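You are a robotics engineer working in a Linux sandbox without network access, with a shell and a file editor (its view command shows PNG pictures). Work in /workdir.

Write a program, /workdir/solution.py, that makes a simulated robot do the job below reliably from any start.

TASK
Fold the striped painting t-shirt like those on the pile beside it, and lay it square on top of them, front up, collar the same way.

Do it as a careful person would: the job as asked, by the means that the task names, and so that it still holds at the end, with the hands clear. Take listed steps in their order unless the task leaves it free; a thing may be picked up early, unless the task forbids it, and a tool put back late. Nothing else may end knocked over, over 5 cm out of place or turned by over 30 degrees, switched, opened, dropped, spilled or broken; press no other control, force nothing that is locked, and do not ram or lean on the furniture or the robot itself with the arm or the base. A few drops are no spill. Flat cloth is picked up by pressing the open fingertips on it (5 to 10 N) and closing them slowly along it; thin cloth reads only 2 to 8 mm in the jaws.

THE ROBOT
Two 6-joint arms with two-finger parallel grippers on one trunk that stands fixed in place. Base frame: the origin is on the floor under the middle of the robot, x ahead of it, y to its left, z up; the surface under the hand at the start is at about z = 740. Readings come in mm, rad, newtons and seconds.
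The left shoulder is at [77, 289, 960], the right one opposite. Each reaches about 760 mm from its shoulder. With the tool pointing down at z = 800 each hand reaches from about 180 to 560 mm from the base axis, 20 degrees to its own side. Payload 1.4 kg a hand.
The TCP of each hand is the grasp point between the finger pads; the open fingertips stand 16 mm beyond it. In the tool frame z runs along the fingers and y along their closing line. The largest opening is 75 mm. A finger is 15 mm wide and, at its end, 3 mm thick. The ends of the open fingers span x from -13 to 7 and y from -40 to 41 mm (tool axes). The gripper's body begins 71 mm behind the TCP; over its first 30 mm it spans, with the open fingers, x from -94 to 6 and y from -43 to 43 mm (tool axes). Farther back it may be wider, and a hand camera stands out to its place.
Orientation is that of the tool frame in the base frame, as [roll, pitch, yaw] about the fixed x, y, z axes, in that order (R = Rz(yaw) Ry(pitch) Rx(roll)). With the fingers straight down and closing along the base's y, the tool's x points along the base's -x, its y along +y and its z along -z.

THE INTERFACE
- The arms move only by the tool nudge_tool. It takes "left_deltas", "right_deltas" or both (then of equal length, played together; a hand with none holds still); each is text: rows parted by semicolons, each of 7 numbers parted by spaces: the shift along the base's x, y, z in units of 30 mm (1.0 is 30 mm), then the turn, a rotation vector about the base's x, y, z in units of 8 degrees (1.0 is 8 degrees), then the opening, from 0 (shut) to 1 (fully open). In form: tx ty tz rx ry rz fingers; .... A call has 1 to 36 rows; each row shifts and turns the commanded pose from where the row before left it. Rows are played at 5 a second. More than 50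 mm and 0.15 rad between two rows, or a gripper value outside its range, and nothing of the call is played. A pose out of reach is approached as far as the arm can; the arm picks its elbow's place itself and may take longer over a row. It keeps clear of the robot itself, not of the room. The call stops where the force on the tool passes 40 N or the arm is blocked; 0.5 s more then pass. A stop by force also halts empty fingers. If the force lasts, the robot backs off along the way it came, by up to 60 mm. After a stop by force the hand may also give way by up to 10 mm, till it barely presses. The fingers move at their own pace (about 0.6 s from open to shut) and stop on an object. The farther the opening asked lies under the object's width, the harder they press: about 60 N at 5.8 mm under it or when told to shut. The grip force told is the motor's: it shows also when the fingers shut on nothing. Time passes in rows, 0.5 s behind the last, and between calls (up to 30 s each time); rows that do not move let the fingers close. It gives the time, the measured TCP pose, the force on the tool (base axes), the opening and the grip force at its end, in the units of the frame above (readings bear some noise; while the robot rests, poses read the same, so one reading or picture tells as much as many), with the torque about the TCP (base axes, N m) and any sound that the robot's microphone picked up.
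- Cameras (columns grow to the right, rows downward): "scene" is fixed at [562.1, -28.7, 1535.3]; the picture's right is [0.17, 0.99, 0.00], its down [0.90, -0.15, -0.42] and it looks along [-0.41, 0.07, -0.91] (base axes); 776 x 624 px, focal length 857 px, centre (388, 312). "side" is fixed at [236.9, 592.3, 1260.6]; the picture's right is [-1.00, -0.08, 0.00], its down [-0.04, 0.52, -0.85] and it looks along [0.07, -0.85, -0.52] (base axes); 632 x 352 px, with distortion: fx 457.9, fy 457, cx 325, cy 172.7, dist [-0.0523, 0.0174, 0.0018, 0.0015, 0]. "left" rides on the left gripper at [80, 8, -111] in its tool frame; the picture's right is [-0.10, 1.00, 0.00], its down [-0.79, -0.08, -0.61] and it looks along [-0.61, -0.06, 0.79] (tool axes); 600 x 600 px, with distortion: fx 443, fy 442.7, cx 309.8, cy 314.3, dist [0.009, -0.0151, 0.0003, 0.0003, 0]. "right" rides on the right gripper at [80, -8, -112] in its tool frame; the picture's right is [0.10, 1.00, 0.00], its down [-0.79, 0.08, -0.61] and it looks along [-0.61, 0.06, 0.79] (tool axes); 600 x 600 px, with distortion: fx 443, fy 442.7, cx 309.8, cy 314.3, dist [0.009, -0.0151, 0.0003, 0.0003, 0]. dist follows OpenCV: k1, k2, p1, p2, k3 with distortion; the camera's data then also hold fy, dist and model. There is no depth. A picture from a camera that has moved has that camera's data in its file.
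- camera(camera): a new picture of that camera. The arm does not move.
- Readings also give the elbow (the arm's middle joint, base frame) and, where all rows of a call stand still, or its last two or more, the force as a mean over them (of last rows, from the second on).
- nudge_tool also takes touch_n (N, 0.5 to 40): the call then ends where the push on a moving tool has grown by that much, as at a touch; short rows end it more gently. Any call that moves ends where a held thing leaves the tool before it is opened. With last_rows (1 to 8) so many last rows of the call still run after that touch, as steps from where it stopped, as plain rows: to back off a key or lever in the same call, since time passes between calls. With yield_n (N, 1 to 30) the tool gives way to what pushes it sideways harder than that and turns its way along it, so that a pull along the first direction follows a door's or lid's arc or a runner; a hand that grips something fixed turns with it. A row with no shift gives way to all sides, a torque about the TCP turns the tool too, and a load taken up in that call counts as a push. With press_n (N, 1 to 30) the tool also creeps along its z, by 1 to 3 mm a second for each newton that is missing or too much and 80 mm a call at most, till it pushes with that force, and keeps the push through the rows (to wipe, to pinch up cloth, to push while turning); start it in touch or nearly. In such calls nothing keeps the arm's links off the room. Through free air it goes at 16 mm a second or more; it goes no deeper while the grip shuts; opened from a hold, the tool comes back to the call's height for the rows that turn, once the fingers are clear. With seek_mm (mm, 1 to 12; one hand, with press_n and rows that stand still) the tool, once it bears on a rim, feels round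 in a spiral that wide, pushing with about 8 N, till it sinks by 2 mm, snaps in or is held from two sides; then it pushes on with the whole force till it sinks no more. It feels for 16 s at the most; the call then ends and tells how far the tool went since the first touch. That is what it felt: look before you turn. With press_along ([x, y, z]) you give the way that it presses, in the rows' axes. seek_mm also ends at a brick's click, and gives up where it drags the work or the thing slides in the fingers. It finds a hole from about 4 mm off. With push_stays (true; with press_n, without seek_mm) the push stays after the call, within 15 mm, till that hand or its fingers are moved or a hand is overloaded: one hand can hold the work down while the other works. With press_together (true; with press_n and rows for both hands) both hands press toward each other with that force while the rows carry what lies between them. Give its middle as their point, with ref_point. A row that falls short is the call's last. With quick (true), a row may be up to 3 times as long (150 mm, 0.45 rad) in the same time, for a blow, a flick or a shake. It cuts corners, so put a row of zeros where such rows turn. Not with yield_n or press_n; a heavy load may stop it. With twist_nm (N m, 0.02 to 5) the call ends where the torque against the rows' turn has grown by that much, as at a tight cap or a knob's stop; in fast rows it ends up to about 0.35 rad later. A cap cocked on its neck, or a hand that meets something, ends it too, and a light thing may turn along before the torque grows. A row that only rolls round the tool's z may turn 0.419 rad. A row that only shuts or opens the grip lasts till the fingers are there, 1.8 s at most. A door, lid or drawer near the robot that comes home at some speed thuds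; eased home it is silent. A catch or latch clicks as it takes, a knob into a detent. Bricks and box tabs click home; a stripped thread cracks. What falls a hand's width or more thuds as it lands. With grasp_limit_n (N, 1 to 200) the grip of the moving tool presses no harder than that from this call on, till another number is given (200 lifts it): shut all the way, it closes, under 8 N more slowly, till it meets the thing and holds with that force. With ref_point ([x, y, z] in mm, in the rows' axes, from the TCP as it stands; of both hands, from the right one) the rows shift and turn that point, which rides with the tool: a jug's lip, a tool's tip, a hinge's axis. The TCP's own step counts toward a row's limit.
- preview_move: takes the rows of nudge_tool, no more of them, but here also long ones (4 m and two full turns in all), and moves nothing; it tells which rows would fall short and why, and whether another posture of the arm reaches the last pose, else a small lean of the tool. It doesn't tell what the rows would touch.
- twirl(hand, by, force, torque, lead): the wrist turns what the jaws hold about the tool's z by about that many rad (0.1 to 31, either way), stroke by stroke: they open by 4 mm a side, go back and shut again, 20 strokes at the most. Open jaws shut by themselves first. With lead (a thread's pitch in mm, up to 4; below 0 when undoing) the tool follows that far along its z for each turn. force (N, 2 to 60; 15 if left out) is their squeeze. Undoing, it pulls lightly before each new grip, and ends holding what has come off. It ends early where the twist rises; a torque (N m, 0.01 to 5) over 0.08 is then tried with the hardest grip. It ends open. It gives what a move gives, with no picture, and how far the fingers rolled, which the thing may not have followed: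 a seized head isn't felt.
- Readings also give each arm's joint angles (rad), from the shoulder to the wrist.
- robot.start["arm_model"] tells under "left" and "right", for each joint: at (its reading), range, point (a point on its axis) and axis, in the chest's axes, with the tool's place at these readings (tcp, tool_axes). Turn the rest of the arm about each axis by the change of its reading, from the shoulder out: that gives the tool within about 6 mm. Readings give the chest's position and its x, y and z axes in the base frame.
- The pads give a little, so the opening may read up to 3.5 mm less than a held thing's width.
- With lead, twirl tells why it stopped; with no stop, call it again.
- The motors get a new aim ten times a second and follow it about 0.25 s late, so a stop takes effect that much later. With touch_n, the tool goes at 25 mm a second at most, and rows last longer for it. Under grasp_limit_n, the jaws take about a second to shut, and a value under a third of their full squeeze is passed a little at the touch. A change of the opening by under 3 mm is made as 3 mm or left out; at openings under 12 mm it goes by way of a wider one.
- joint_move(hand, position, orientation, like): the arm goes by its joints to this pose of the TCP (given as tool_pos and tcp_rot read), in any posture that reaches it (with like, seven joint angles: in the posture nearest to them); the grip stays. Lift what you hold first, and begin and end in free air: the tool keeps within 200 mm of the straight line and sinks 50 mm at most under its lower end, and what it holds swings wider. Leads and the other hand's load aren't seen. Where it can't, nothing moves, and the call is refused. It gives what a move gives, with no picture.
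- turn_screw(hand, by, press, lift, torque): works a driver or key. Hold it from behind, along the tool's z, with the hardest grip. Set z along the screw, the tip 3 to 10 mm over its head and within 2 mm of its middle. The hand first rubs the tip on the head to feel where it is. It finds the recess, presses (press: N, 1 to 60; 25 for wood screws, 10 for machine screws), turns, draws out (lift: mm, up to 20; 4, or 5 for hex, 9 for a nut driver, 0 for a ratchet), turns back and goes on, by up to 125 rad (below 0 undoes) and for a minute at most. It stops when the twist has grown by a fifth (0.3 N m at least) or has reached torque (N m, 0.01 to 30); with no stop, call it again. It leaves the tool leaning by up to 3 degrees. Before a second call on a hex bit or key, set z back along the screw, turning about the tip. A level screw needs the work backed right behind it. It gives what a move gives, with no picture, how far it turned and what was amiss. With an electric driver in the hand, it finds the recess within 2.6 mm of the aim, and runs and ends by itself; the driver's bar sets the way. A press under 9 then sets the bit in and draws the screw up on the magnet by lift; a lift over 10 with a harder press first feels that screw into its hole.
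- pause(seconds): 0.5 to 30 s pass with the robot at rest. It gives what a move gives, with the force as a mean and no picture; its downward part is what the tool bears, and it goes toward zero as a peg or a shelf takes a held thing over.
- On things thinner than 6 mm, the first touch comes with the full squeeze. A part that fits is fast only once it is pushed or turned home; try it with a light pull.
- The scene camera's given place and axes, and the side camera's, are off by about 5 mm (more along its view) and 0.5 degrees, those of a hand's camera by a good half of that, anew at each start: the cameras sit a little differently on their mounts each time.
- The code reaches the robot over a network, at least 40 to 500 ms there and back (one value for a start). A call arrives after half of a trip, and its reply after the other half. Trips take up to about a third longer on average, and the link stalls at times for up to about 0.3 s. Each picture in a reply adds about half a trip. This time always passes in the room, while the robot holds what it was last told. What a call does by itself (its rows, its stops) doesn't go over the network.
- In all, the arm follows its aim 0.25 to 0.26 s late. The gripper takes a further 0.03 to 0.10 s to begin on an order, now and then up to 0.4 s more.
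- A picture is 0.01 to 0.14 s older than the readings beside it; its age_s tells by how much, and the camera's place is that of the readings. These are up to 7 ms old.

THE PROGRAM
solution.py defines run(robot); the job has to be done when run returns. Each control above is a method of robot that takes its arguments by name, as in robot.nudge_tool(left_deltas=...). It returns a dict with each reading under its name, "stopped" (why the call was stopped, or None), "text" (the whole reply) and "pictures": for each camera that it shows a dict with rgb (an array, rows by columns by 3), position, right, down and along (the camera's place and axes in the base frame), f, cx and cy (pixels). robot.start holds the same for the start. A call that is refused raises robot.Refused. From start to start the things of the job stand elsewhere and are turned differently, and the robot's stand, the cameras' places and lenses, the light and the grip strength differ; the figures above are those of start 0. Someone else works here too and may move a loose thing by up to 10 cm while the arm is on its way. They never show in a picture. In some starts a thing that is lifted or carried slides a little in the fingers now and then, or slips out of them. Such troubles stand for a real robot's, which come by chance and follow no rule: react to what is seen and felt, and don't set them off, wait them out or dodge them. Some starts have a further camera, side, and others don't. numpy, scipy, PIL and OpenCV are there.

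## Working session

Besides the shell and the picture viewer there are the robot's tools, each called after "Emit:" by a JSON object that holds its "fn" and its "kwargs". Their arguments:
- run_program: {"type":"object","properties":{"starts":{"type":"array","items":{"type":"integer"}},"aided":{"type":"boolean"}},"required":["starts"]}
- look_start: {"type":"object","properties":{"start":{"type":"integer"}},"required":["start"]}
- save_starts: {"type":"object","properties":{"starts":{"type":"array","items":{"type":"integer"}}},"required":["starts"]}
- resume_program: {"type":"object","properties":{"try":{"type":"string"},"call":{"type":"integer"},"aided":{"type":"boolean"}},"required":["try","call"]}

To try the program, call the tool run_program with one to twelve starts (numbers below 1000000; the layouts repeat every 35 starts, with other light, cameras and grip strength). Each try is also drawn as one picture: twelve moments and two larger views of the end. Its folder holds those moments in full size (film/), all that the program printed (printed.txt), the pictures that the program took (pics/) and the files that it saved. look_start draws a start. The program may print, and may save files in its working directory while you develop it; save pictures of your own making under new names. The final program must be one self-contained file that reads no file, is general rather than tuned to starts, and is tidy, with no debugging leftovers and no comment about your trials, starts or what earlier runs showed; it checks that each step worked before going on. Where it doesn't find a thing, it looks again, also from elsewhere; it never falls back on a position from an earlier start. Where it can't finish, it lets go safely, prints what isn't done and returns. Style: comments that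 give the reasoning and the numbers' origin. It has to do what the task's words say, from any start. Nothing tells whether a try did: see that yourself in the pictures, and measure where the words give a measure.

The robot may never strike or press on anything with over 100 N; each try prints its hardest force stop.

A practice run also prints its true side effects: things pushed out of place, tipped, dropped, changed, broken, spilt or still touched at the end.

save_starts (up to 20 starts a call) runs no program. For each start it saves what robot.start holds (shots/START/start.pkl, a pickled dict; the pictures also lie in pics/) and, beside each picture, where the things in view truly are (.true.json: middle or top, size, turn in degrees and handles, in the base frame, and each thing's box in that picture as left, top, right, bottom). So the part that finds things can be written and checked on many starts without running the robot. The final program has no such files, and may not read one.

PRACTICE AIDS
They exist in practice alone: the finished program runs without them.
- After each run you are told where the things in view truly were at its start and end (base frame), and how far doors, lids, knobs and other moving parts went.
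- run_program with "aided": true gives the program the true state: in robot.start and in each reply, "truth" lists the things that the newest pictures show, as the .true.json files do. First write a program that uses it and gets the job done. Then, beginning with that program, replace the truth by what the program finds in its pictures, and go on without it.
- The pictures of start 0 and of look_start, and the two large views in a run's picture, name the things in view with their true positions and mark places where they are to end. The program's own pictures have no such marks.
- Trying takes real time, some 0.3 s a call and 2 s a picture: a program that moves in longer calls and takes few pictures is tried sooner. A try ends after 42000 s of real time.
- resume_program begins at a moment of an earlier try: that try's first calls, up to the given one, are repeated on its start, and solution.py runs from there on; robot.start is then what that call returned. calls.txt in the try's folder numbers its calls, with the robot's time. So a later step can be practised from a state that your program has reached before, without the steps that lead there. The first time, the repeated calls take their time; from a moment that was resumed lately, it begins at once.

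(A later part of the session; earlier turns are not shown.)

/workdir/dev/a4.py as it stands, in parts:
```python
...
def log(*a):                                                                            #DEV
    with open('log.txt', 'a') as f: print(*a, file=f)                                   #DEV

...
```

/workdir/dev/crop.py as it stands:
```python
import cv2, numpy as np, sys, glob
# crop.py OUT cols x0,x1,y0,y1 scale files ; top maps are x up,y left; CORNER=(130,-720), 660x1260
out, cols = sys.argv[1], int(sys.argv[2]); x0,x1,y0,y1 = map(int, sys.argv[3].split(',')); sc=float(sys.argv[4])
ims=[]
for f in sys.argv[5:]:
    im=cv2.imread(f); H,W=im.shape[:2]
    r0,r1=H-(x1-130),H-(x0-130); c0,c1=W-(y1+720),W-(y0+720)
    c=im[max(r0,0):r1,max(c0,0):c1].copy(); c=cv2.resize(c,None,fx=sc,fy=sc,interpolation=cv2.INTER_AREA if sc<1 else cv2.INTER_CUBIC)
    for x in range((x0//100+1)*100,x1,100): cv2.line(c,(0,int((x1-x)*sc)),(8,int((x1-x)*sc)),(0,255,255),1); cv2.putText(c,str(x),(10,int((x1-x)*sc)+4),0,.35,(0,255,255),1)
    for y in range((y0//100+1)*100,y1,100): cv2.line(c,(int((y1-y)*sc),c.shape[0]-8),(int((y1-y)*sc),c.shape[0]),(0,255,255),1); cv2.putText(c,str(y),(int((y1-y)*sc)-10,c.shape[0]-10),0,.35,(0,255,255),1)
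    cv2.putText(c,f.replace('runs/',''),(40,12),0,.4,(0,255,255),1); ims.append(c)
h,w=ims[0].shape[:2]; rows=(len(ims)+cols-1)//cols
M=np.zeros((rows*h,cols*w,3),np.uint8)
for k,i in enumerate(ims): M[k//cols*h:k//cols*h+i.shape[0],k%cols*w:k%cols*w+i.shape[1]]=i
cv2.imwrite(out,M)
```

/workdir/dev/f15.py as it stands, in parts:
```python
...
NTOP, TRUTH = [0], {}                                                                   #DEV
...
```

View /tmp/b.png

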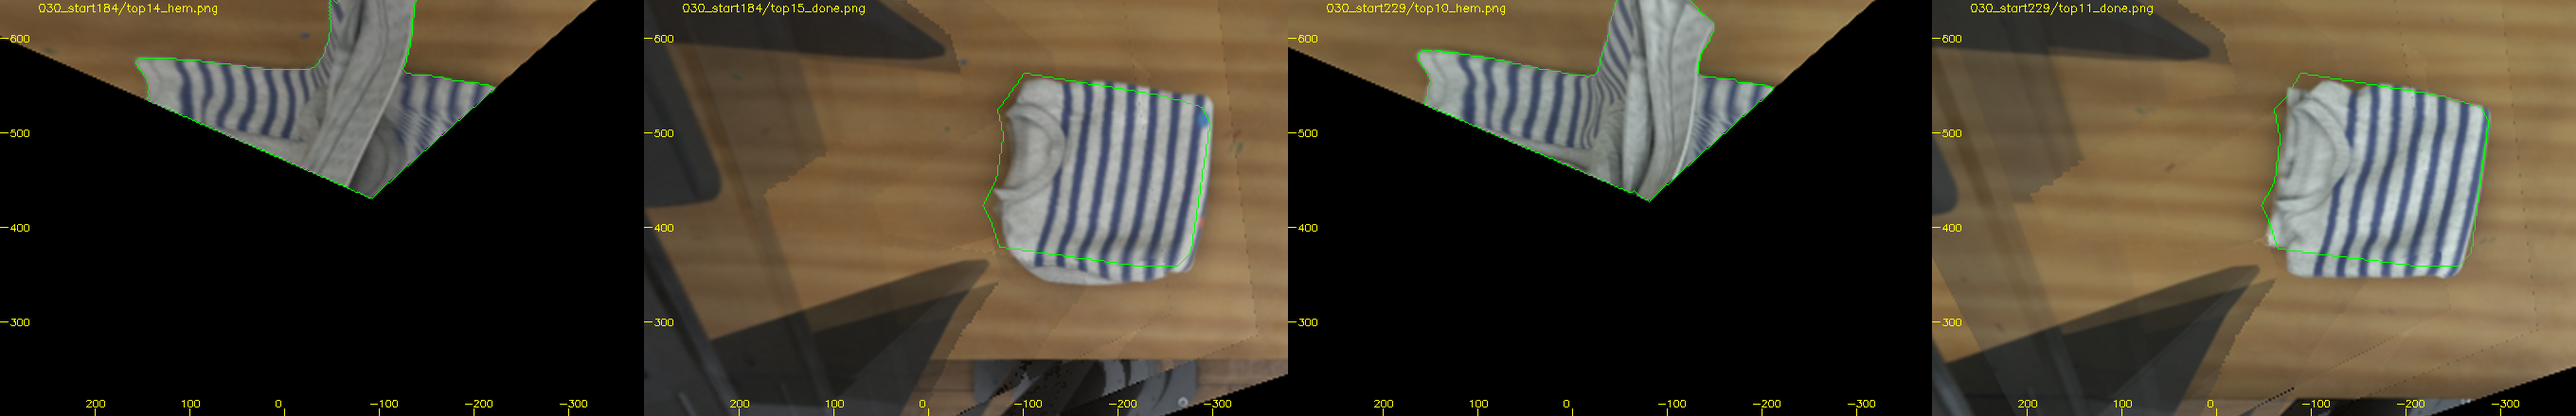

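```bash
cd /workdir && python3 dev/crop.py /tmp/b.png 3 220,640,-100,440 1.15 runs/030_start184/top07_shape.png runs/030_start229/top03_shape.png runs/030_start241/top05_shape.png runs/030_start184/top08_shape.png runs/030_start229/top04_shape.png runs/030_start241/top06_shape.png; for s in 184 229 241; do grep -E 'SHAPE|edges|GRIP|edge moved' runs/030_start$s/log.txt | cut -c1-200; echo; done
```

```text
    GRIP [3.3 3.1] lag [-3.2  0.5 -2.7 -5.2]
    SHAPE angle -12.3 ends [ 59.7 502.2] corners [305.2 117.6 579.2  79.9] [328.2 501.3 577.4 496.8] widths [260.5 327.2 242.8 250.  248.1]
    edges [424.9 406.9 277.2 117.6] flaps [ 67.3 150.5]
    edge moved [ 1. -2.]
    GRIP [3.3 2.4] lag [ 1.7 -1.1  3.4 -7.8]
    SHAPE angle -11.8 ends [ 59.5 498.9] corners [391.6  79.2 575.6  77.7] [400.7 497.8 574.5 494.7] widths [184.  175.6 178.1 177.2 165.5]
    edge moved [10. 10.]
    GRIP [2.2 2.6] lag [ 6.6  6.8 -5.   7.5]

    GRIP [3.3 3. ] lag [-2.6  4.7 -1.1 -2.2]
    SHAPE angle -12.8 ends [ 72.9 511.3] corners [291.2 131.8 554.3  91.6] [299.6 511.1 552.1 503.5] widths [250.9 329.5 253.5 252.6 251.4]
    edges [402.7 419.1 265.8 162.2] flaps [ 69.4 146.3]
    edge moved [ 1. -0.]
    GRIP [3.  5.2] lag [ 3.4 -2.1  3.4 -4.7]
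    SHAPE angle -10.7 ends [ 56.5 490.2] corners [370.6  81.7 557.3  73.9] [386.8 486.8 557.6 484.5] widths [187.2 172.6 165.9 168.1 170.9]
    edge moved [13.  6.]
    GRIP [1.9 2.2] lag [ 6.   8.5 -6.5  9.3]

    GRIP [3.2 3.4] lag [ 0.6  0.9 -0.  -2.2]
    SHAPE angle -13.1 ends [ 63.4 505.8] corners [266.5 123.6 548.3  80.4] [295.3 502.5 548.5 503.9] widths [266.6 320.2 246.6 250.1 248.7]
    edges [398.8 409.6 251.2 115.4] flaps [ 70.7 148.5]
    edge moved [ 1. -2.]
    GRIP [3.1 2.9] lag [ 3.  -2.8  2.2 -6.1]
    SHAPE angle -12.5 ends [ 61.4 502.6] corners [366.9  77.  544.1  75.6] [371.2 499.1 544.3 500.6] widths [176.8 172.3 175.5 176.8 168.3]
    edge moved [8. 8.]
    GRIP [2.9 2.5] lag [ 5.3  4.6 -6.3 10. ]
```

View /tmp/b.png

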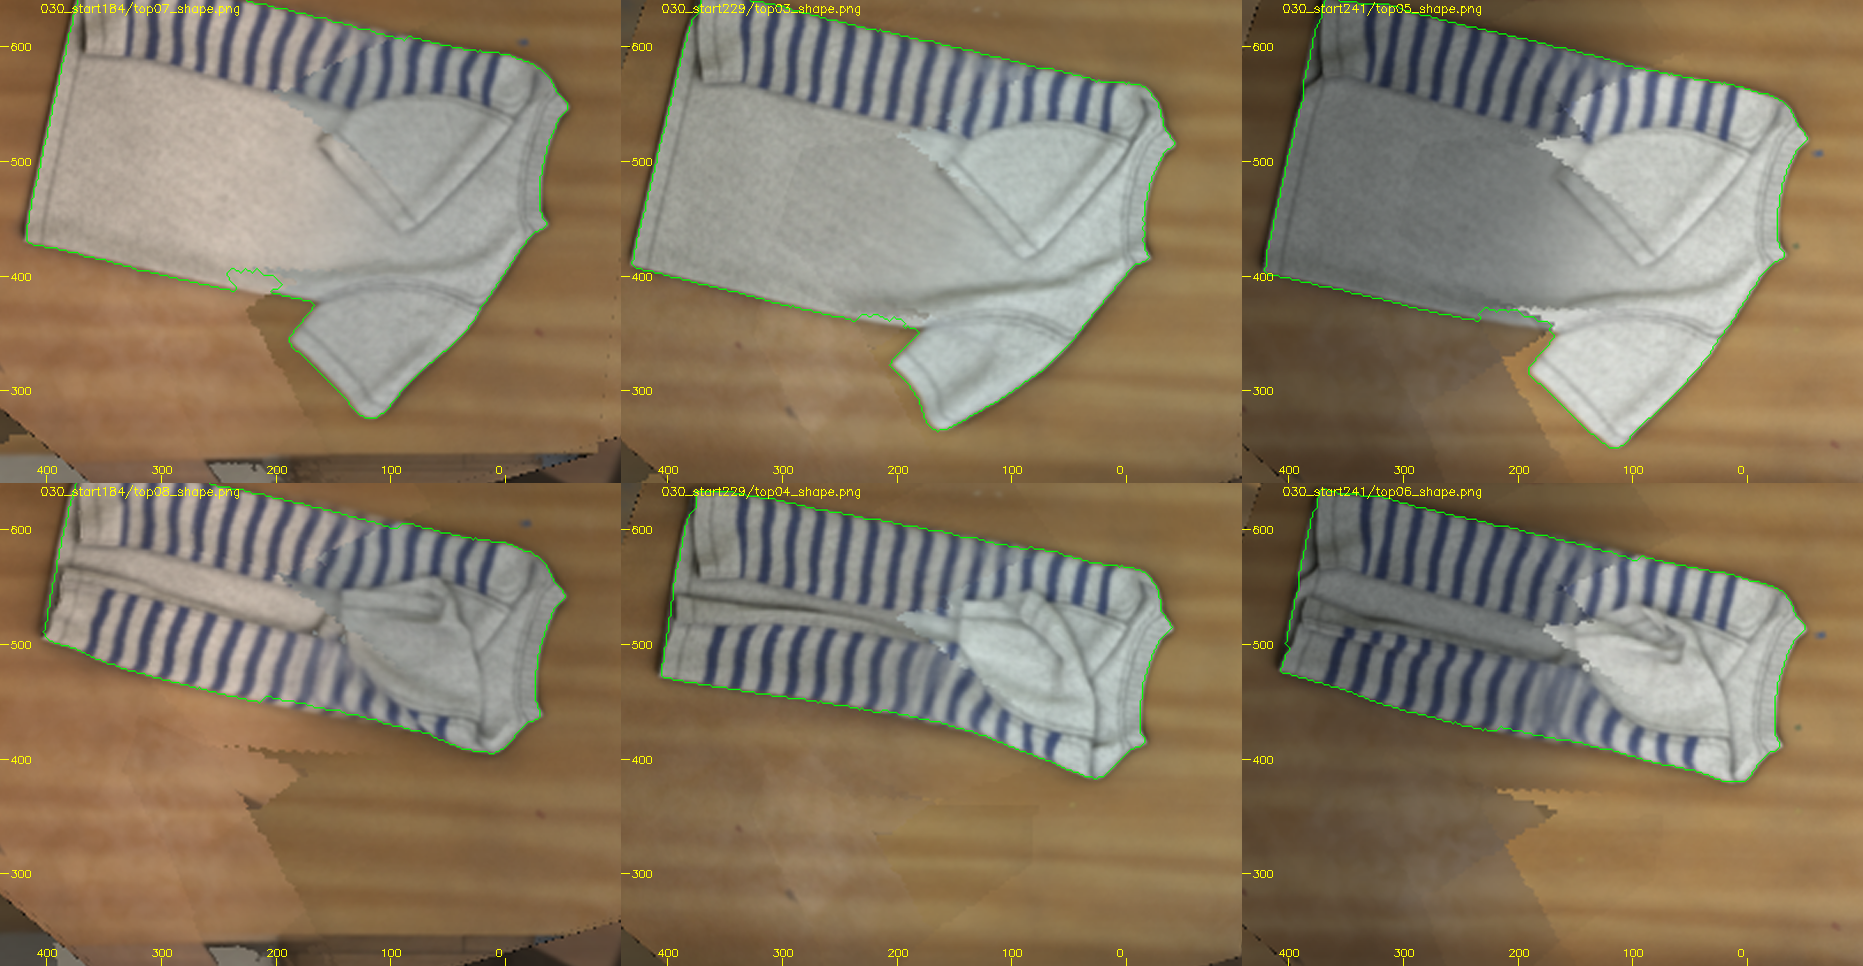

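```bash
cd /workdir && cat > dev/h18.py <<'E'
import glob,re,numpy as np,sys
num=lambda s:[float(x) for x in re.findall(r'-?\d+\.?\d*',s)]
np.set_printoptions(suppress=True,precision=1,linewidth=250)
rows=[];names=[]
for d in sorted(sum([glob.glob(p) for p in sys.argv[1:]],[]),key=lambda d:(d[-3:],d)):
    try:
        L=open(d+'/log.txt').read().split('\n')
        k=[i for i,l in enumerate(L) if l.startswith('    S4 length')][-1]
        last=lambda key:[l for l in L[:k] if l.startswith(key)][-1]
        nxt=lambda key:[l for l in L[k:] if l.startswith(key)][0]
        s4=num(L[k].replace('S4','')); g=num(last('    GRIP')); off=num(last('    OFF')); p=num(last('    pinch')); pile=np.array(num(last('    PILE'))[:5])
        h=num(nxt('    HEM')); res=num(nxt('    RESULT')); up=num(nxt('    TRUTH done t up')); sh=np.array(num(nxt('    TRUTH done hirt')))
        a=np.radians(up[3]+89); ax=np.array([[np.cos(a),np.sin(a)],[-np.sin(a),np.cos(a)]])
        rel=lambda q:ax@(np.array(q[:2])-up[:2])
        hem=(rel(sh[3:6])+rel(sh[6:9]))/2
        wid=num(last('    SHAPE').split('widths')[1])
        row=[g[0],g[1],s4[0],s4[1],s4[2],s4[3],h[0]-h[1],h[2],*off,p[8],pile[0],*rel(pile),pile[2]-up[3]-89,np.mean(wid[1:4]),*rel(sh[:3]),*rel(sh[15:18]),*hem,*res]
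        rows.append(row); names.append(d[5:8]+' '+d[-3:])
    except Exception as e: print(d,'skip',repr(e))
cols='wL wR len span aside skew late swing oX oY oA pitR pileX seenA seenB seenR wid cA cB nA nB hA hB back right front left'.split()
R=np.array(rows); print('        '+' '.join('%5s'%c for c in cols))
for n,r in zip(names,R): print(n,' '.join('%5.0f'%x if i>1 else '%5.1f'%x for i,x in enumerate(r)))
print('mean   ',' '.join('%5.0f'%x for x in R.mean(0))); print('std    ',' '.join('%5.1f'%x for x in R.std(0)))
C=np.corrcoef(R.T)
for j in range(17,len(cols)):
    print(cols[j],' '.join('%s %.2f'%(cols[i],C[i,j]) for i in np.argsort(-abs(C[:17,j]))[:5]))
np.savez('/tmp/h18.npz',R=R,cols=cols,names=names)
E
python3 dev/h18.py 'runs/023_*' 'runs/024_*' 'runs/028_*' 'runs/030_*'
```

```text
           wL    wR   len  span aside  skew  late swing    oX    oY    oA  pitR pileX seenA seenB seenR   wid    cA    cB    nA    nB    hA    hB  back right front  left
028 184   2.6   2.2   397   142    -0    -7    12    19    -5     1    -2    24   454    -3    -9    -2   177   -18   -20    84   -18    80   -30    -5   -26   -13     6
030 184   2.2   2.6   393   146    -2   -11    21     1    -3    -2     3    25   456    -2    -6     2   177   -18     9    92    -4    74    16    -7    -5   -10    29
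024 209   5.3   4.0   387   126     2    -6     9    -2    -6    -3     2    13   413     3    -5     0   161     1     2   110     8    91    -1     5     2    10     8
028 209   3.1   2.6   397   145     1    -5     3     7    -2    -0     1    15   422     1    -3     2   182    -5    -8   102    -2    87    -4     6   -12     3     1
030 209   6.2   5.1   394   143     2    -4     1     3    -2    -2     1    17   429     2    -5     2   182     7    -3   113    -2    92    -2     6    -9    16     6
023 229   3.3   2.6   394   140     2    -3     5   -11    -2    -8     2    19   426    -2    -8     0   179     1    -8   113   -12    88    -1     6   -14    12    -0
030 229   1.9   2.2   386   149    -9    -6    25    -6     4     3     3    22   456    -2    -7     1   169   -10     8    83    -0    95    16     0    -2   -10    26
023 233   5.1   4.6   388   142    -9    -4     9     6    -2    -5     2    18   436    -2    -2     2   171     4     7   113    21    88     4     6    -2    10    14
024 233   3.2   2.5   403   123     6   -13    -1    19   -10    -4    -0    14   417    -1    -4    -0   172    21    -8   113    -3   138    -2     5   -13    11     2
028 233   5.1   1.8   400   138     1    -2    -8     1   -11     9     2    16   425    -1    -5     2   176    -3    -8   103     3    98    -5     6    -8     2     1
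030 233   5.3   2.5   393   150    -4     3     4     6    -1    -5     2    16   427    -3    -2     1   177    -2     2   105    -1    85    10     6    -7     3    14
023 237   2.2   1.8   403   144    -1    -4     1    -7   -11     6    -0    15   419    -4    -5     1   174    -6    -4   105     8    91    -1     6   -11     1    16
030 237   3.2   2.9   395   141    -2    -6     7    -1    -1    -7     1    16   436    -5    -3     1   172    -3    -6   117    18    70   -17     5   -14     5    12
023 238   3.6   3.1   385   149    -8    -3     3     5   -10     5     1    19   428    -4    -8    -4   176     2    -1   118    -6    74     4    -0     2    15    16
024 238   3.9   3.1   386   131    -4    -8    19    14    -9     6     2    15   415    -8    -8     2   158   -15    -4    86    12    69    -7    -4    -5     9    12
028 238   3.1   2.6   396   146     2    -4     5    -2     1    -9     2    16   420     1    -2     2   182     3    -5   110    -7    92     5     6   -10     5    -2
030 238   3.4   3.1   399   148    -1    -1   -12   -11    -8     0     4    16   422     2    -2     1   182    10    -5   119    -9    90    14     4   -14    12     4
023 241   2.6   3.5   401   139     2    -5     1     4    -4    -6     1    16   422    -1    -4     1   175    -1     6   106    -4    77    16     6     1     5     4
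024 241   3.5   4.2   398   137     2     0     1    -2    -7    -2     4    17   425    -1    -6     1   172    -9    -1    95    -8    95     3     3    -1    -1     2
028 241   3.6   2.1   401   138     1    -4    -3    10    -1     4     2    16   426    -1    -5     1   177    -3    -3   106     0    88    -2     6    -3     5     0
030 241   2.9   2.5   400   142     0    -7    -4    -4    -2     0     3    16   426    -1    -5     2   175    -1     2   104    -0    98     4     6    -3     3     4
023 280   2.7   2.9   400   145     3    -4     5    15    -6    -6     1    20   421     2    -2     2   182    -6    -4    86   -16    85    12     4   -12     2     3
024 281   3.4   3.1   397   124    -1   -14    -4    26    -3   -12     1    19   422     0    -3     1   160     3     4   112    18    90     8     7     4    17     9
028 281   3.4   3.1   396   148    -0    -3     0    -0    -6    -6     2    22   428    -0    -4     2   176     4    -0   111     7    83     9     6    -3    14     8
023 284   5.7   2.9   391   149    -2    -5    -4    14    -4    -3     1    18   426     1    -5     2   180     0     4    87     8    92     7     5    -7     3    18
024 284   2.5   3.1   386   123    -4   -15    17     1    -7     5     2    15   427     1    -8     3   158    -1    -1   116    17    86     3     6    -5    11    19
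028 284   4.0   2.5   393   147    -2     0    -2    24    -3    -6     1    16   425     1    -5     2   176    -1     6   106     4    88    16     5    -2     9     9
023 287   2.3   3.4   387   145    -3    -3     4    -5   -17     8     2    15   413     1    -6     3   177     7     6   112    10   102    18     5    -1    13    30
024 287   5.5   2.7   385   136     1    -5    16     2   -10    -4    -1    14   418     1    -6     1   167     8    -6   120     8    99   -17     6    -8    26     4
028 287   2.7   2.1   399   143     0    -2    -2    -1    -5    -4     2    13   417     0    -5     2   182     7    -4   115    -4    98     2     6   -12    20     2
030 287   3.6   2.7   391   150    -5    -3    10     1    -3     3     3    14   423     1    -5     2   174    -3     8   102     9    85     8     6    -5     3    17
023 302   4.9   2.7   396   150    -5     1    -1    15    -5     6     2    14   424     1    -2     1   173     9    15   107     5    95    38     8    -2     6    19
024 302   3.1   2.5   401   142     1     6     5    11   -12    -4    -2    12   415     1    -1     0   170    -3     8   113    11    82    24     7     6    10    12
028 302   3.2   2.4   395   147    -3     6     7    14   -10    -1    -1    12   412    -0    -5     0   174     0     0   109    -1    83    17     7    -8     6    12
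030 302   3.1   2.0   398   147    -4     5    -7   -19    -7     4     4    13   420     1    -3     2   170    12     4   113    -0   110    25     7   -12    15    11
028 305   3.6   2.6   393   147     1    -2    14    16     2    -5     1    18   424     1    -5     1   181    -6    -1   101   -13    83     5     4    -9    -4     5
023 316   3.5   3.0   394   139    -5    -9     9     9    -8    -1     1    23   439    -2    -7     0   174    -3    -1   110     5    83     3     7    -2     7     9
024 316   3.2   2.8   388   118    -4   -10    24    11    -4     1     2    17   419    -3   -18     0   153     4     8    99     8   121    15   -17    17    21    15
028 316   2.3   2.1   394   141    -2    -2    15    -8   -16    -3    -1    21   424    37    31   -13   169    47    21   131    10   148   -27   -34   -43    -5    26
030 316   2.3   2.3   396   144     1    -8    11   -13     2   -12     1    21   430    -5    -3     2   178    -6    -8   100    -5    86    -7     6   -15    -2     5
023 319   3.7   4.5   395   144    -3   -10    -3   -10    -3    -3     3    16   429    -3    -4     1   174    -8     3   100     3    93     3     6    -6    -0    10
024 319   3.2   3.1   393   140    -6    -6    11    -0   -13     6     1    16   424    -2    -9     3   172    -7   -12   109    13    74   -28     4   -13     4     6
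024 320   3.1   2.9   397   143    -1    -8    -4     0   -11    14     3    19   420     1    -4     2   181     6    -6   118    -8    88     1     6   -13    10     6
028 320   2.9   3.1   393   146     1    -7     3    -6    -7     1     2    18   417    -0    -0     2   180     3    -7   118   -25    80     6     6   -15    10    -2
030 320   3.1   3.1   395   145     3    -6    15    -1    -7     6     2    17   415    -0     0     2   180   -11    -3    95   -20    80     9     1   -12    -9    -0
023 323   3.1   4.5   398   145    -0    -4     3     1   -10     6     0    15   422     2    -6     2   180     0    -9   114     2    86    -9     6   -12     9     4
024 323   4.5   4.5   400   138     1    -8     1    13   -10     2     2    14   418     3    -7    -1   176    -3    -8    93   -11    96   -10     4   -12    -2     5
030 323   2.8   2.2   399   141     2    -3     6     8    -0   -11     2    15   427     1    -4     2   179    -5    -6   106     5    90    -3     6   -11     5     2
mean        3     3   395   141    -1    -5     5     3    -6    -1     1    17   425     0    -4     1   174     0    -1   106     1    90     3     3    -8     6     9
std       1.0   0.8   4.9   7.6   3.2   4.6   8.3   9.8   4.6   5.7   1.3   3.0   9.8   5.8   5.9   2.4   6.9  10.1   7.3  10.3  10.2  14.5  13.2   6.9   8.7   8.2   7.9
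cA seenA 0.75 seenB 0.64 seenR -0.57 oX -0.37 pileX -0.35
cB seenA 0.44 aside -0.42 seenB 0.41 wid -0.33 seenR -0.31
nA seenA 0.40 seenB 0.40 oX -0.36 pileX -0.35 swing -0.29
nB wid -0.61 aside -0.47 span -0.33 len -0.32 pitR -0.24
hA seenA 0.62 seenR -0.51 seenB 0.43 span -0.32 oX -0.24
hB oA 0.38 seenR 0.34 skew 0.30 span 0.23 seenA -0.22
back seenR 0.75 seenA -0.62 late -0.50 seenB -0.47 pitR -0.39
right seenB -0.64 seenA -0.55 seenR 0.47 wid -0.40 span -0.28
front pileX -0.49 pitR -0.43 span -0.34 wL 0.30 wid -0.28
left aside -0.67 len -0.50 late 0.39 wid -0.38 pileX 0.32
```

```bash
cd /workdir && python3 - <<'E'
import numpy as np
z=np.load('/tmp/h18.npz'); R=z['R']; cols=list(z['cols']); names=list(z['names'])
np.set_printoptions(suppress=True,precision=2,linewidth=200)
for label,keep in (('all',[n not in('028 316','024 316') for n in names]),('no024',[n!='028 316' and not n.startswith('024') for n in names])):
    X=R[np.array(keep)]; print(label,len(X)); c=lambda n:X[:,cols.index(n)]
    def fit(y,*fs):
        A=np.c_[np.ones(len(X)),np.array([c(f)-(c(f).mean() if f in('len','pileX','wid','span','pitR','wL','wR') else 0) for f in fs]).T]; b,*_=np.linalg.lstsq(A,c(y),rcond=None); r=c(y)-A@b
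        se=np.sqrt(np.diag(np.linalg.inv(A.T@A))*r.var()*len(X)/(len(X)-A.shape[1]))
        print('  %-5s'%y,'sd %.1f -> %.1f'%(c(y).std(),r.std()),' '.join('%s %.2f(%.2f)'%t for t in zip(('1',)+fs,b,se)))
    for y in 'cA nA hA front back'.split(): fit(y,'late'); fit(y,'late','len','oX','pitR')
    for y in 'cB nB hB left right'.split(): fit(y,'aside'); fit(y,'aside','swing','skew','oX','oA')
E
```

```text
all 46
  cA    sd 7.5 -> 6.3 1 1.28(1.09) late -0.53(0.12)
  cA    sd 7.5 -> 5.6 1 1.44(1.65) late -0.63(0.14) len -0.50(0.22) oX -0.05(0.21) pitR -0.67(0.32)
  nA    sd 9.8 -> 9.2 1 107.90(1.60) late -0.45(0.18)
  nA    sd 9.8 -> 8.4 1 106.79(2.48) late -0.55(0.22) len -0.60(0.33) oX -0.28(0.31) pitR -0.78(0.49)
  hA    sd 11.1 -> 10.2 1 91.10(1.77) late -0.56(0.20)
  hA    sd 11.1 -> 9.8 1 90.80(2.92) late -0.40(0.25) len 0.16(0.39) oX 0.08(0.37) pitR -0.94(0.57)
  front sd 7.8 -> 7.3 1 7.66(1.27) late -0.37(0.14)
  front sd 7.8 -> 5.8 1 7.24(1.71) late -0.58(0.15) len -0.87(0.23) oX -0.25(0.22) pitR -0.73(0.33)
  back  sd 3.2 -> 2.7 1 5.58(0.47) late -0.22(0.05)
  back  sd 3.2 -> 2.4 1 6.41(0.70) late -0.19(0.06) len -0.04(0.09) oX 0.17(0.09) pitR -0.46(0.14)
  cB    sd 6.5 -> 5.9 1 -2.36(0.93) aside -0.87(0.27)
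  cB    sd 6.5 -> 5.4 1 -2.75(2.29) aside -0.71(0.27) swing 0.16(0.10) skew 0.35(0.19) oX 0.15(0.20) oA 1.57(0.79)
  nB    sd 10.2 -> 9.1 1 -1.19(1.44) aside -1.45(0.42)
  nB    sd 10.2 -> 8.7 1 -1.63(3.70) aside -1.64(0.44) swing 0.04(0.16) skew -0.31(0.31) oX -0.18(0.33) oA -1.52(1.28)
  hB    sd 12.6 -> 12.4 1 2.72(1.97) aside -0.72(0.57)
  hB    sd 12.6 -> 10.2 1 0.15(4.37) aside -0.21(0.52) swing 0.34(0.19) skew 1.22(0.36) oX -0.07(0.38) oA 4.63(1.51)
  left  sd 7.6 -> 5.6 1 6.93(0.88) aside -1.61(0.26)
  left  sd 7.6 -> 5.5 1 5.18(2.34) aside -1.63(0.28) swing 0.03(0.10) skew -0.15(0.19) oX -0.18(0.21) oA -0.01(0.81)
  right sd 6.2 -> 6.0 1 -8.07(0.94) aside -0.58(0.28)
  right sd 6.2 -> 5.7 1 -10.20(2.43) aside -0.51(0.29) swing 0.20(0.11) skew 0.15(0.20) oX -0.12(0.21) oA 0.98(0.84)
no024 35
  cA    sd 6.8 -> 5.2 1 0.76(1.02) late -0.57(0.12)
  cA    sd 6.8 -> 4.2 1 0.85(1.39) late -0.59(0.14) len -0.68(0.21) oX 0.00(0.19) pitR -0.72(0.30)
  nA    sd 9.6 -> 8.5 1 107.61(1.65) late -0.58(0.19)
  nA    sd 9.6 -> 7.8 1 106.08(2.56) late -0.47(0.25) len -0.54(0.38) oX -0.24(0.35) pitR -0.95(0.56)
  hA    sd 8.1 -> 7.2 1 89.52(1.42) late -0.48(0.16)
  hA    sd 8.1 -> 6.9 1 89.83(2.28) late -0.39(0.22) len -0.22(0.34) oX 0.14(0.32) pitR -0.76(0.50)
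  front sd 7.7 -> 6.0 1 7.39(1.17) late -0.63(0.14)
  front sd 7.7 -> 5.2 1 7.09(1.72) late -0.68(0.17) len -0.69(0.25) oX -0.11(0.24) pitR -0.46(0.38)
  back  sd 3.2 -> 2.7 1 5.63(0.52) late -0.23(0.06)
  back  sd 3.2 -> 2.2 1 6.03(0.74) late -0.16(0.07) len -0.04(0.11) oX 0.16(0.10) pitR -0.53(0.16)
  cB    sd 6.7 -> 5.4 1 -2.58(1.02) aside -1.23(0.29)
  cB    sd 6.7 -> 4.4 1 -8.51(2.60) aside -0.93(0.27) swing 0.26(0.11) skew 0.03(0.24) oX -0.07(0.21) oA 3.39(0.92)
  nB    sd 9.8 -> 8.4 1 -3.22(1.58) aside -1.56(0.46)
  nB    sd 9.8 -> 8.4 1 -2.05(4.95) aside -1.58(0.51) swing -0.03(0.20) skew 0.11(0.45) oX -0.01(0.39) oA -0.48(1.75)
  hB    sd 12.0 -> 11.3 1 3.68(2.13) aside -1.22(0.61)
  hB    sd 12.0 -> 8.0 1 -7.46(4.70) aside -0.40(0.49) swing 0.42(0.19) skew 0.95(0.43) oX -0.59(0.37) oA 7.40(1.66)
  left  sd 8.3 -> 5.8 1 6.47(1.09) aside -1.86(0.31)
  left  sd 8.3 -> 5.5 1 2.54(3.27) aside -1.85(0.34) swing 0.06(0.13) skew -0.34(0.30) oX -0.36(0.26) oA 0.54(1.15)
  right sd 5.8 -> 5.1 1 -9.34(0.95) aside -0.91(0.27)
  right sd 5.8 -> 4.5 1 -15.22(2.67) aside -0.72(0.28) swing 0.26(0.11) skew -0.17(0.24) oX -0.24(0.21) oA 2.31(0.94)
```

```bash
cd /workdir && cat > dev/h19.py <<'E'
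import glob,re,numpy as np,sys
num=lambda s:[float(x) for x in re.findall(r'-?\d+\.?\d*',s)]
np.set_printoptions(suppress=True,precision=1,linewidth=250)
H=lambda a:np.array([[np.cos(np.radians(a)),np.sin(np.radians(a))],[-np.sin(np.radians(a)),np.cos(np.radians(a))]])
rows=[];names=[]
for d in sorted(sum([glob.glob(p) for p in sys.argv[1:]],[]),key=lambda d:(d[-3:],d)):
    if d[5:8]+d[-3:] in ('028316','024316'): continue
    try:
        L=open(d+'/log.txt').read().split('\n')
        k=[i for i,l in enumerate(L) if l.startswith('    S4 length')][-1]
        last=lambda key:[l for l in L[:k] if l.startswith(key)][-1]
        nxt=lambda key:[l for l in L[k:] if l.startswith(key)][0]
        s4=num(L[k].replace('S4','')); g=num(last('    GRIP')); off=num(last('    OFF')); pile=np.array(num(last('    PILE'))[:5])
        h=num(nxt('    HEM')); res=num(nxt('    RESULT')); sh=np.array(num(nxt('    TRUTH done hirt'))); s0=np.array(num(last('    TRUTH pile hirt'))); sm=np.array(num(nxt('    TRUTH hem hirt')))
        S=num(last('    SHAPE')); ang=S[0]; c0=np.reshape(S[3:7],(2,2)); c1=np.reshape(S[7:11],(2,2)); wid=S[11:16]
        hem=lambda s:(s[3:5]+s[6:8])/2
        # true hem marker less the outline's middle at the hem, across (far = +)
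        mark=H(ang)@hem(s0)-c1.mean(0); neckmark=H(ang)@s0[15:17]-c0.mean(0)
        loc=lambda q:H(pile[2])@(q-pile[:2])
        d0=loc(c1.mean(0)@H(ang))[1]; dm=loc(hem(sm))[1]+mark[0]; df=loc(hem(sh))[1]+mark[0]
        aim=4 if int(d[5:8])>=30 else 0
        rows.append([g[0],g[1],s4[0],s4[1],s4[2],s4[3],h[0]-h[1],h[2],h[2]+aim,d0,dm,df,loc(hem(sh))[0]-mark[1],loc(sh[15:17])[1]+neckmark[0],loc(sh[15:17])[0],wid[-1]]); names.append(d[5:8]+' '+d[-3:])
    except Exception as e: print(d,'skip',repr(e))
cols='wL wR len span aside skew late swing raw d0 dm df hA nB nA wh'.split()
X=np.array(rows); print('        '+' '.join('%5s'%c for c in cols))
for n,r in zip(names,X): print(n,' '.join('%5.0f'%x if i>1 else '%5.1f'%x for i,x in enumerate(r)))
print('mean   ',' '.join('%5.0f'%x for x in X.mean(0))); print('std    ',' '.join('%5.1f'%x for x in X.std(0)))
c=lambda n:X[:,cols.index(n)]
def fit(y,*fs):
    A=np.c_[np.ones(len(X)),np.array([c(f)-(c(f).mean() if f in('len','span','wL','wR','wh') else 0) for f in fs]).T]; b,*_=np.linalg.lstsq(A,c(y),rcond=None); r=c(y)-A@b
    se=np.sqrt(np.diag(np.linalg.inv(A.T@A))*r.var()*len(X)/(len(X)-A.shape[1]))
    print('  %-5s'%y,'sd %.1f -> %.1f'%(c(y).std(),r.std()),' '.join('%s %.2f(%.2f)'%t for t in zip(('1',)+fs,b,se)))
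fit('dm','raw'); fit('dm','d0','skew','aside'); fit('raw','d0','skew','aside'); fit('df','swing','d0'); fit('df','swing','d0','skew','aside'); fit('df','dm','swing','d0','skew'); fit('hA','late'); fit('nB','aside','swing','skew','d0')
E
python3 dev/h19.py 'runs/023_*' 'runs/028_*' 'runs/030_*' 'runs/022_*' 'runs/024_*'
```

```text
           wL    wR   len  span aside  skew  late swing   raw    d0    dm    df    hA    nB    nA    wh
028 184   2.6   2.2   397   142    -0    -7    12    19    19    11    20   -30    87    -7    87   173
030 184   2.2   2.6   393   146    -2   -11    21     1     5   -40    12    13    82    -4    95   166
024 209   5.3   4.0   387   126     2    -6     9    -2    -2   -21     2    -9    97    -3   107   168
028 209   3.1   2.6   397   145     1    -5     3     7     7   -12    11   -15   108     0   101   184
030 209   6.2   5.1   394   143     2    -4     1     3     7    -4     4   -19    98    -1   112   184
023 229   3.3   2.6   394   140     2    -3     5   -11   -11   -24    -9    -7    96    -2   115   173
030 229   1.9   2.2   386   149    -9    -6    25    -6    -2   -20    -4    -1   102    -5    86   171
022 233   4.1   3.5   390   138    -4    -4    -3    -5    -5   -25    -3    -9   113   -10    38   175
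023 233   5.1   4.6   388   142    -9    -4     9     6     6   -17     6   -18   106    12   115   170
024 233   3.2   2.5   403   123     6   -13    -1    19    19    -6    21   -13   151    -3   114   175
028 233   5.1   1.8   400   138     1    -2    -8     1     1   -22    -1   -20   103     5   104   182
030 233   5.3   2.5   393   150    -4     3     4     6    10   -18     9    -8   108     1   107   176
022 237   2.9   2.2   402   143     0   -12     7    21    21   -10    28     9    97    -1    96   173
023 237   2.2   1.8   403   144    -1    -4     1    -7    -7    -5    -3    -5    99     3   110   173
030 237   3.2   2.9   395   141    -2    -6     7    -1     3    -7     2   -23    78    12   122   176
022 238   3.1   2.6   401   143     1    -4     0     2     2   -31     6    -0   101    -5   105   178
023 238   3.6   3.1   385   149    -8    -3     3     5     5   -14     8    -4    90     7   121   176
024 238   3.9   3.1   386   131    -4    -8    19    14    14   -29    19   -15    83     4    95   169
028 238   3.1   2.6   396   146     2    -4     5    -2    -2   -16     5    -4   103    -8   110   182
030 238   3.4   3.1   399   148    -1    -1   -12   -11    -7   -46    -4    -1   102    -5   117   181
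022 239   2.5   2.7   400   143     4   -10     1    -1    -1   -52     3     3   105   -10   107   181
023 241   2.6   3.5   401   139     2    -5     1     4     4   -18     9     7    96    -4   107   164
024 241   3.5   4.2   398   137     2     0     1    -2    -2   -42     3    -1   107    -2    96   174
028 241   3.6   2.1   401   138     1    -4    -3    10    10   -18    15    -4    96     2   108   175
030 241   2.9   2.5   400   142     0    -7    -4    -4     0   -30    -1    -5   108    -1   105   168
022 280   3.2   3.4   396   146     2    -4    13    20    20    25    24    -7    89    -7   101   183
023 280   2.7   2.9   400   145     3    -4     5    15    15   -17    18    -5    96   -10    84   182
024 281   3.4   3.1   397   124    -1   -14    -4    26    26   -14    24   -13    96     2   112   164
028 281   3.4   3.1   396   148    -0    -3     0    -0     0   -29     2   -11    99     3   111   170
023 284   5.7   2.9   391   149    -2    -5    -4    14    14   -14    12   -12   106     3    86   179
024 284   2.5   3.1   386   123    -4   -15    17     1     1   -24     5    -9    94     0   116   166
028 284   4.0   2.5   393   147    -2     0    -2    24    24    -8    22     1   109     5   105   175
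023 287   2.3   3.4   387   145    -3    -3     4    -5    -5   -34    -3     5   107     4   111   176
024 287   5.5   2.7   385   136     1    -5    16     2     2     4     4   -24   102     1   119   174
028 287   2.7   2.1   399   143     0    -2    -2    -1    -1   -24     5    -4   113    -2   115   178
030 287   3.6   2.7   391   150    -5    -3    10     1     5   -30     7     1    90     4   102   173
022 302   6.4   1.8   399   143     3     8     7     2     2    21     8     7    98   -21    95   178
023 302   4.9   2.7   396   150    -5     1    -1    15    15   -25    23    20   108     4   106   172
024 302   3.1   2.5   401   142     1     6     5    11    11    14    18    10    88     7   112   174
028 302   3.2   2.4   395   147    -3     6     7    14    14     2    16    -3    93     3   109   182
030 302   3.1   2.0   398   147    -4     5    -7   -19   -15   -49    -8    11   121    -5   112   163
022 305   3.6   2.5   400   142     2    -5    12    18    18    29    12   -18    83    -8   101   175
028 305   3.6   2.6   393   147     1    -2    14    16    16    -7    16    -9    94    -6   100   173
022 316   3.2   2.5   398   136     2    -8     4    19    19    17    26    -2    86    -2   100   170
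023 316   3.5   3.0   394   139    -5    -9     9     9     9   -19    12   -10   100     5   111   169
030 316   2.3   2.3   396   144     1    -8    11   -13    -9   -11    -5   -24    99    -7   105   175
022 318   3.2   2.9   394   143     1   -12     1    -2    -2    -9     3    -9    96    -5   122   178
022 319   2.5   3.2   387   137     1    -7    -4   -18   -18     2   -14   -18   111   -16    97   172
023 319   3.7   4.5   395   144    -3   -10    -3   -10   -10   -29    -8    -7   111    -6   104   168
024 319   3.2   3.1   393   140    -6    -6    11    -0     0   -19    -1   -38    82     5   112   166
022 320   3.1   2.6   399   140    -1    -6    -1     6     6   -15    12     8    97   -10   110   163
024 320   3.1   2.9   397   143    -1    -8    -4     0     0   -41     1   -22   106    -2   116   159
028 320   2.9   3.1   393   146     1    -7     3    -6    -6   -26    -6   -16    90   -21   117   174
030 320   3.1   3.1   395   145     3    -6    15    -1     3   -26     6    -4    91   -13    95   170
022 323   5.3   4.5   391   145     1    -4     5    -2    -2   -19     1   -13    99    -1   107   177
023 323   3.1   4.5   398   145    -0    -4     3     1     1   -10     3   -22    97     3   113   178
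024 323   4.5   4.5   400   138     1    -8     1    13    13   -22    14   -14    98    -5    90   183
030 323   2.8   2.2   399   141     2    -3     6     8    12   -13    16   -11    93     2   105   181
mean        4     3   395   142    -1    -5     4     4     5   -16     7    -8    99    -2   105   174
std       1.0   0.8   4.9   6.3   3.1   4.7   7.4  10.3   9.8  17.1   9.7  11.1  11.1   6.7  12.8   5.9
  dm    sd 9.7 -> 2.9 1 2.89(0.44) raw 0.95(0.04)
  dm    sd 9.7 -> 8.8 1 10.25(1.95) d0 0.25(0.07) skew -0.23(0.26) aside 0.06(0.39)
  raw   sd 9.8 -> 8.6 1 7.57(1.92) d0 0.28(0.07) skew -0.33(0.25) aside -0.14(0.39)
  df    sd 11.1 -> 10.6 1 -11.66(2.38) swing 0.19(0.16) d0 -0.20(0.10)
  df    sd 11.1 -> 9.8 1 -8.77(2.45) swing 0.28(0.15) d0 -0.27(0.09) skew 0.88(0.30) aside 0.24(0.44)
  df    sd 11.1 -> 7.8 1 -16.23(2.37) dm 1.98(0.36) swing -1.57(0.35) d0 -0.20(0.07) skew 0.67(0.24)
  hA    sd 11.1 -> 9.6 1 102.55(1.48) late -0.75(0.17)
  nB    sd 6.7 -> 5.5 1 -3.82(1.37) aside -1.01(0.25) swing 0.23(0.08) skew 0.12(0.17) d0 -0.05(0.05)
```

```bash
cd /workdir && python3 - <<'E'
s=open('dev/h19.py').read()
s=s.replace("        aim=4 if","""        def offs(tag):
            j=[i for i in range(k,len(L)) if L[i].startswith('['+tag+']')]; j=j[-1] if j else None
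            o=np.array(num([l for l in L[j:j+3] if l.startswith('     off')][0])[:6]).reshape(2,3); e=o[0]-o[1]
            return [e[:2]@H(pile[2])[0], e[2], e[:2]@H(pile[2])[1], o.mean(0)[:2]@H(pile[2])[1], o.mean(0)[2]]
        extra=offs('pull')+offs('drag')+offs('S4')
        aim=4 if""")
s=s.replace("wid[-1]]); names","wid[-1]]+extra); names")
s=s.replace("nA wh'.split()","nA wh pa pz ps pm pzm da dz ds dm_ dzm sa sz ss sm szm'.split()")
s=s[:s.index("fit('dm','raw')")]+"""
fit('df','swing','d0','skew','pa','pz','da','dz'); fit('df','swing','d0','pz','dz'); fit('df','swing','d0','skew','pz','dz','sa','sz'); fit('df','swing','d0','skew','pm','dm_','sm');fit('raw','d0','skew','pa','pz','pm')
fit('hA','late','pzm','dzm'); fit('nB','aside','swing','sm','sa')
for f in cols: 
    if f not in('df',): print(f,'%.2f'%np.corrcoef(c(f),c('df'))[0,1],end=' ')
"""
s=s.replace("for n,r in zip(names,X): print","for n,r in list(zip(names,X))[:0]: print")
open('dev/h20.py','w').write(s)
E
python3 dev/h20.py 'runs/023_*' 'runs/028_*' 'runs/030_*' 'runs/022_*' 'runs/024_*'
```

```text
           wL    wR   len  span aside  skew  late swing   raw    d0    dm    df    hA    nB    nA    wh    pa    pz    ps    pm   pzm    da    dz    ds   dm_   dzm    sa    sz    ss    sm   szm
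mean        4     3   395   142    -1    -5     4     4     5   -16     7    -8    99    -2   105   174     1     1    -3     2    -4     3     3    -5    -1    -4    -1     2    -5    -1     3
std       1.0   0.8   4.9   6.3   3.1   4.7   7.4  10.3   9.8  17.1   9.7  11.1  11.1   6.7  12.8   5.9   1.8   1.9   2.1   1.1   1.4   2.1   2.8   2.8   1.0   1.8   2.4   2.2   2.5   1.3   1.7
  df    sd 11.1 -> 9.5 1 -10.79(3.29) swing 0.28(0.15) d0 -0.24(0.09) skew 0.76(0.30) pa 1.36(0.83) pz -1.22(0.83) da -0.14(0.67) dz 0.60(0.53)
  df    sd 11.1 -> 10.5 1 -11.69(2.70) swing 0.21(0.16) d0 -0.20(0.10) pz -0.73(0.82) dz 0.34(0.56)
  df    sd 11.1 -> 9.7 1 -9.45(2.79) swing 0.28(0.16) d0 -0.25(0.10) skew 0.79(0.36) pz -0.73(0.83) dz 0.37(0.56) sa 0.38(0.67) sz 0.23(0.79)
  df    sd 11.1 -> 9.8 1 -11.57(4.89) swing 0.29(0.16) d0 -0.27(0.10) skew 0.87(0.31) pm 0.66(1.72) dm_ -1.06(1.69) sm -0.67(1.55)
  raw   sd 9.8 -> 8.4 1 4.63(2.80) d0 0.26(0.07) skew -0.28(0.26) pa 0.02(0.68) pz 0.62(0.64) pm 1.31(1.07)
  hA    sd 11.1 -> 9.3 1 96.96(3.39) late -0.82(0.17) pzm -0.45(1.28) dzm -1.15(1.02)
  nB    sd 6.7 -> 4.8 1 -0.79(0.98) aside -0.93(0.21) swing 0.19(0.07) sm 2.12(0.51) sa -0.01(0.28)
wL -0.12 wR -0.24 len 0.21 span 0.25 aside -0.03 skew 0.29 late -0.12 swing 0.03 raw 0.04 d0 -0.23 dm 0.22 hA 0.13 nB -0.12 nA -0.08 wh -0.08 pa 0.20 pz -0.08 ps -0.22 pm -0.04 pzm -0.35 da 0.02 dz 0.09 ds -0.16 dm_ -0.11 dzm -0.24 sa 0.24 sz -0.04 ss -0.12 sm -0.02 szm -0.19 
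```

```bash
cd /workdir && grep -n "late" dev/f[0-9].py dev/f1[0-4].py dev/final_v1.py | grep -E "way" | cut -c1-170; for r in 016 017 018 019 020 021 022; do echo -n "$r: "; grep -l HEM runs/${r}_*/log.txt 2>/dev/null | wc -l; done; grep -h HEM runs/01[789]_*/log.txt runs/020_*/log.txt | head -50
```

```text
dev/f10.py:545:        way, z = 17 + trail(length, 255) + 0.7 * late, 255
dev/f11.py:566:        way, z = 17 + trail(length, 255) + 0.7 * late, 255
dev/f12.py:567:        way, z = 17 + trail(length, 255) + 0.7 * late, 255
dev/f13.py:574:        way, z = 17 + trail(length, 255) + 0.7 * late, 255
dev/f14.py:570:        way, z = 17 + trail(length, 255) + 0.7 * late, 255
dev/final_v1.py:1115:        way, z = 17 + trail(length, 255) + 0.7 * late, 255
016: 0
017: 0
018: 12
019: 12
020: 12
021: 0
022: 12
    HEM end 340 expected 334 swing -1 beside -1.00
    HEM end 341 expected 346 swing -6 beside -1.00
    HEM end 337 expected 331 swing -25 beside -1.00
    HEM end 333 expected 339 swing 1 beside -1.00
    HEM end 331 expected 333 swing -1 beside -1.00
    HEM end 340 expected 335 swing 7 beside -1.00
    HEM end 341 expected 337 swing 6 beside -1.00
    HEM end 328 expected 332 swing -8 beside -1.00
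    HEM end 316 expected 334 swing -23 beside -1.00
    HEM end 324 expected 336 swing -12 beside -1.00
    HEM end 327 expected 339 swing -10 beside -1.00
    HEM end 334 expected 337 swing -9 beside -1.00
    HEM end 337 expected 342 swing 20 beside -1.00
    HEM end 341 expected 331 swing -4 beside -1.00
    HEM end 318 expected 325 swing -9 beside -1.00
    HEM end 338 expected 337 swing -11 beside -1.00
    HEM end 329 expected 330 swing -3 beside -1.00
    HEM end 340 expected 333 swing -4 beside -1.00
    HEM end 321 expected 324 swing -13 beside -1.00
    HEM end 337 expected 333 swing 10 beside -1.00
    HEM end 343 expected 329 swing 3 beside -1.00
    HEM end 333 expected 330 swing -11 beside -1.00
    HEM end 335 expected 329 swing -17 beside -1.00
    HEM end 341 expected 340 swing 6 beside -1.00
    HEM end 335 expected 333 swing 15 beside -1.00
    HEM end 337 expected 336 swing 17 beside -1.00
    HEM end 346 expected 335 swing 18 beside -1.00
    HEM end 331 expected 333 swing 1 beside -1.00
    HEM end 350 expected 337 swing 6 beside -1.00
    HEM end 312 expected 322 swing -2 beside -1.00
    HEM end 329 expected 317 swing 3 beside -1.00
    HEM end 324 expected 331 swing 7 beside -1.00
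    HEM end 339 expected 325 swing 24 beside -1.00
    HEM end 334 expected 334 swing -0 beside -1.00
    HEM end 331 expected 330 swing 4 beside -1.00
    HEM end 335 expected 334 swing -4 beside -1.00
```

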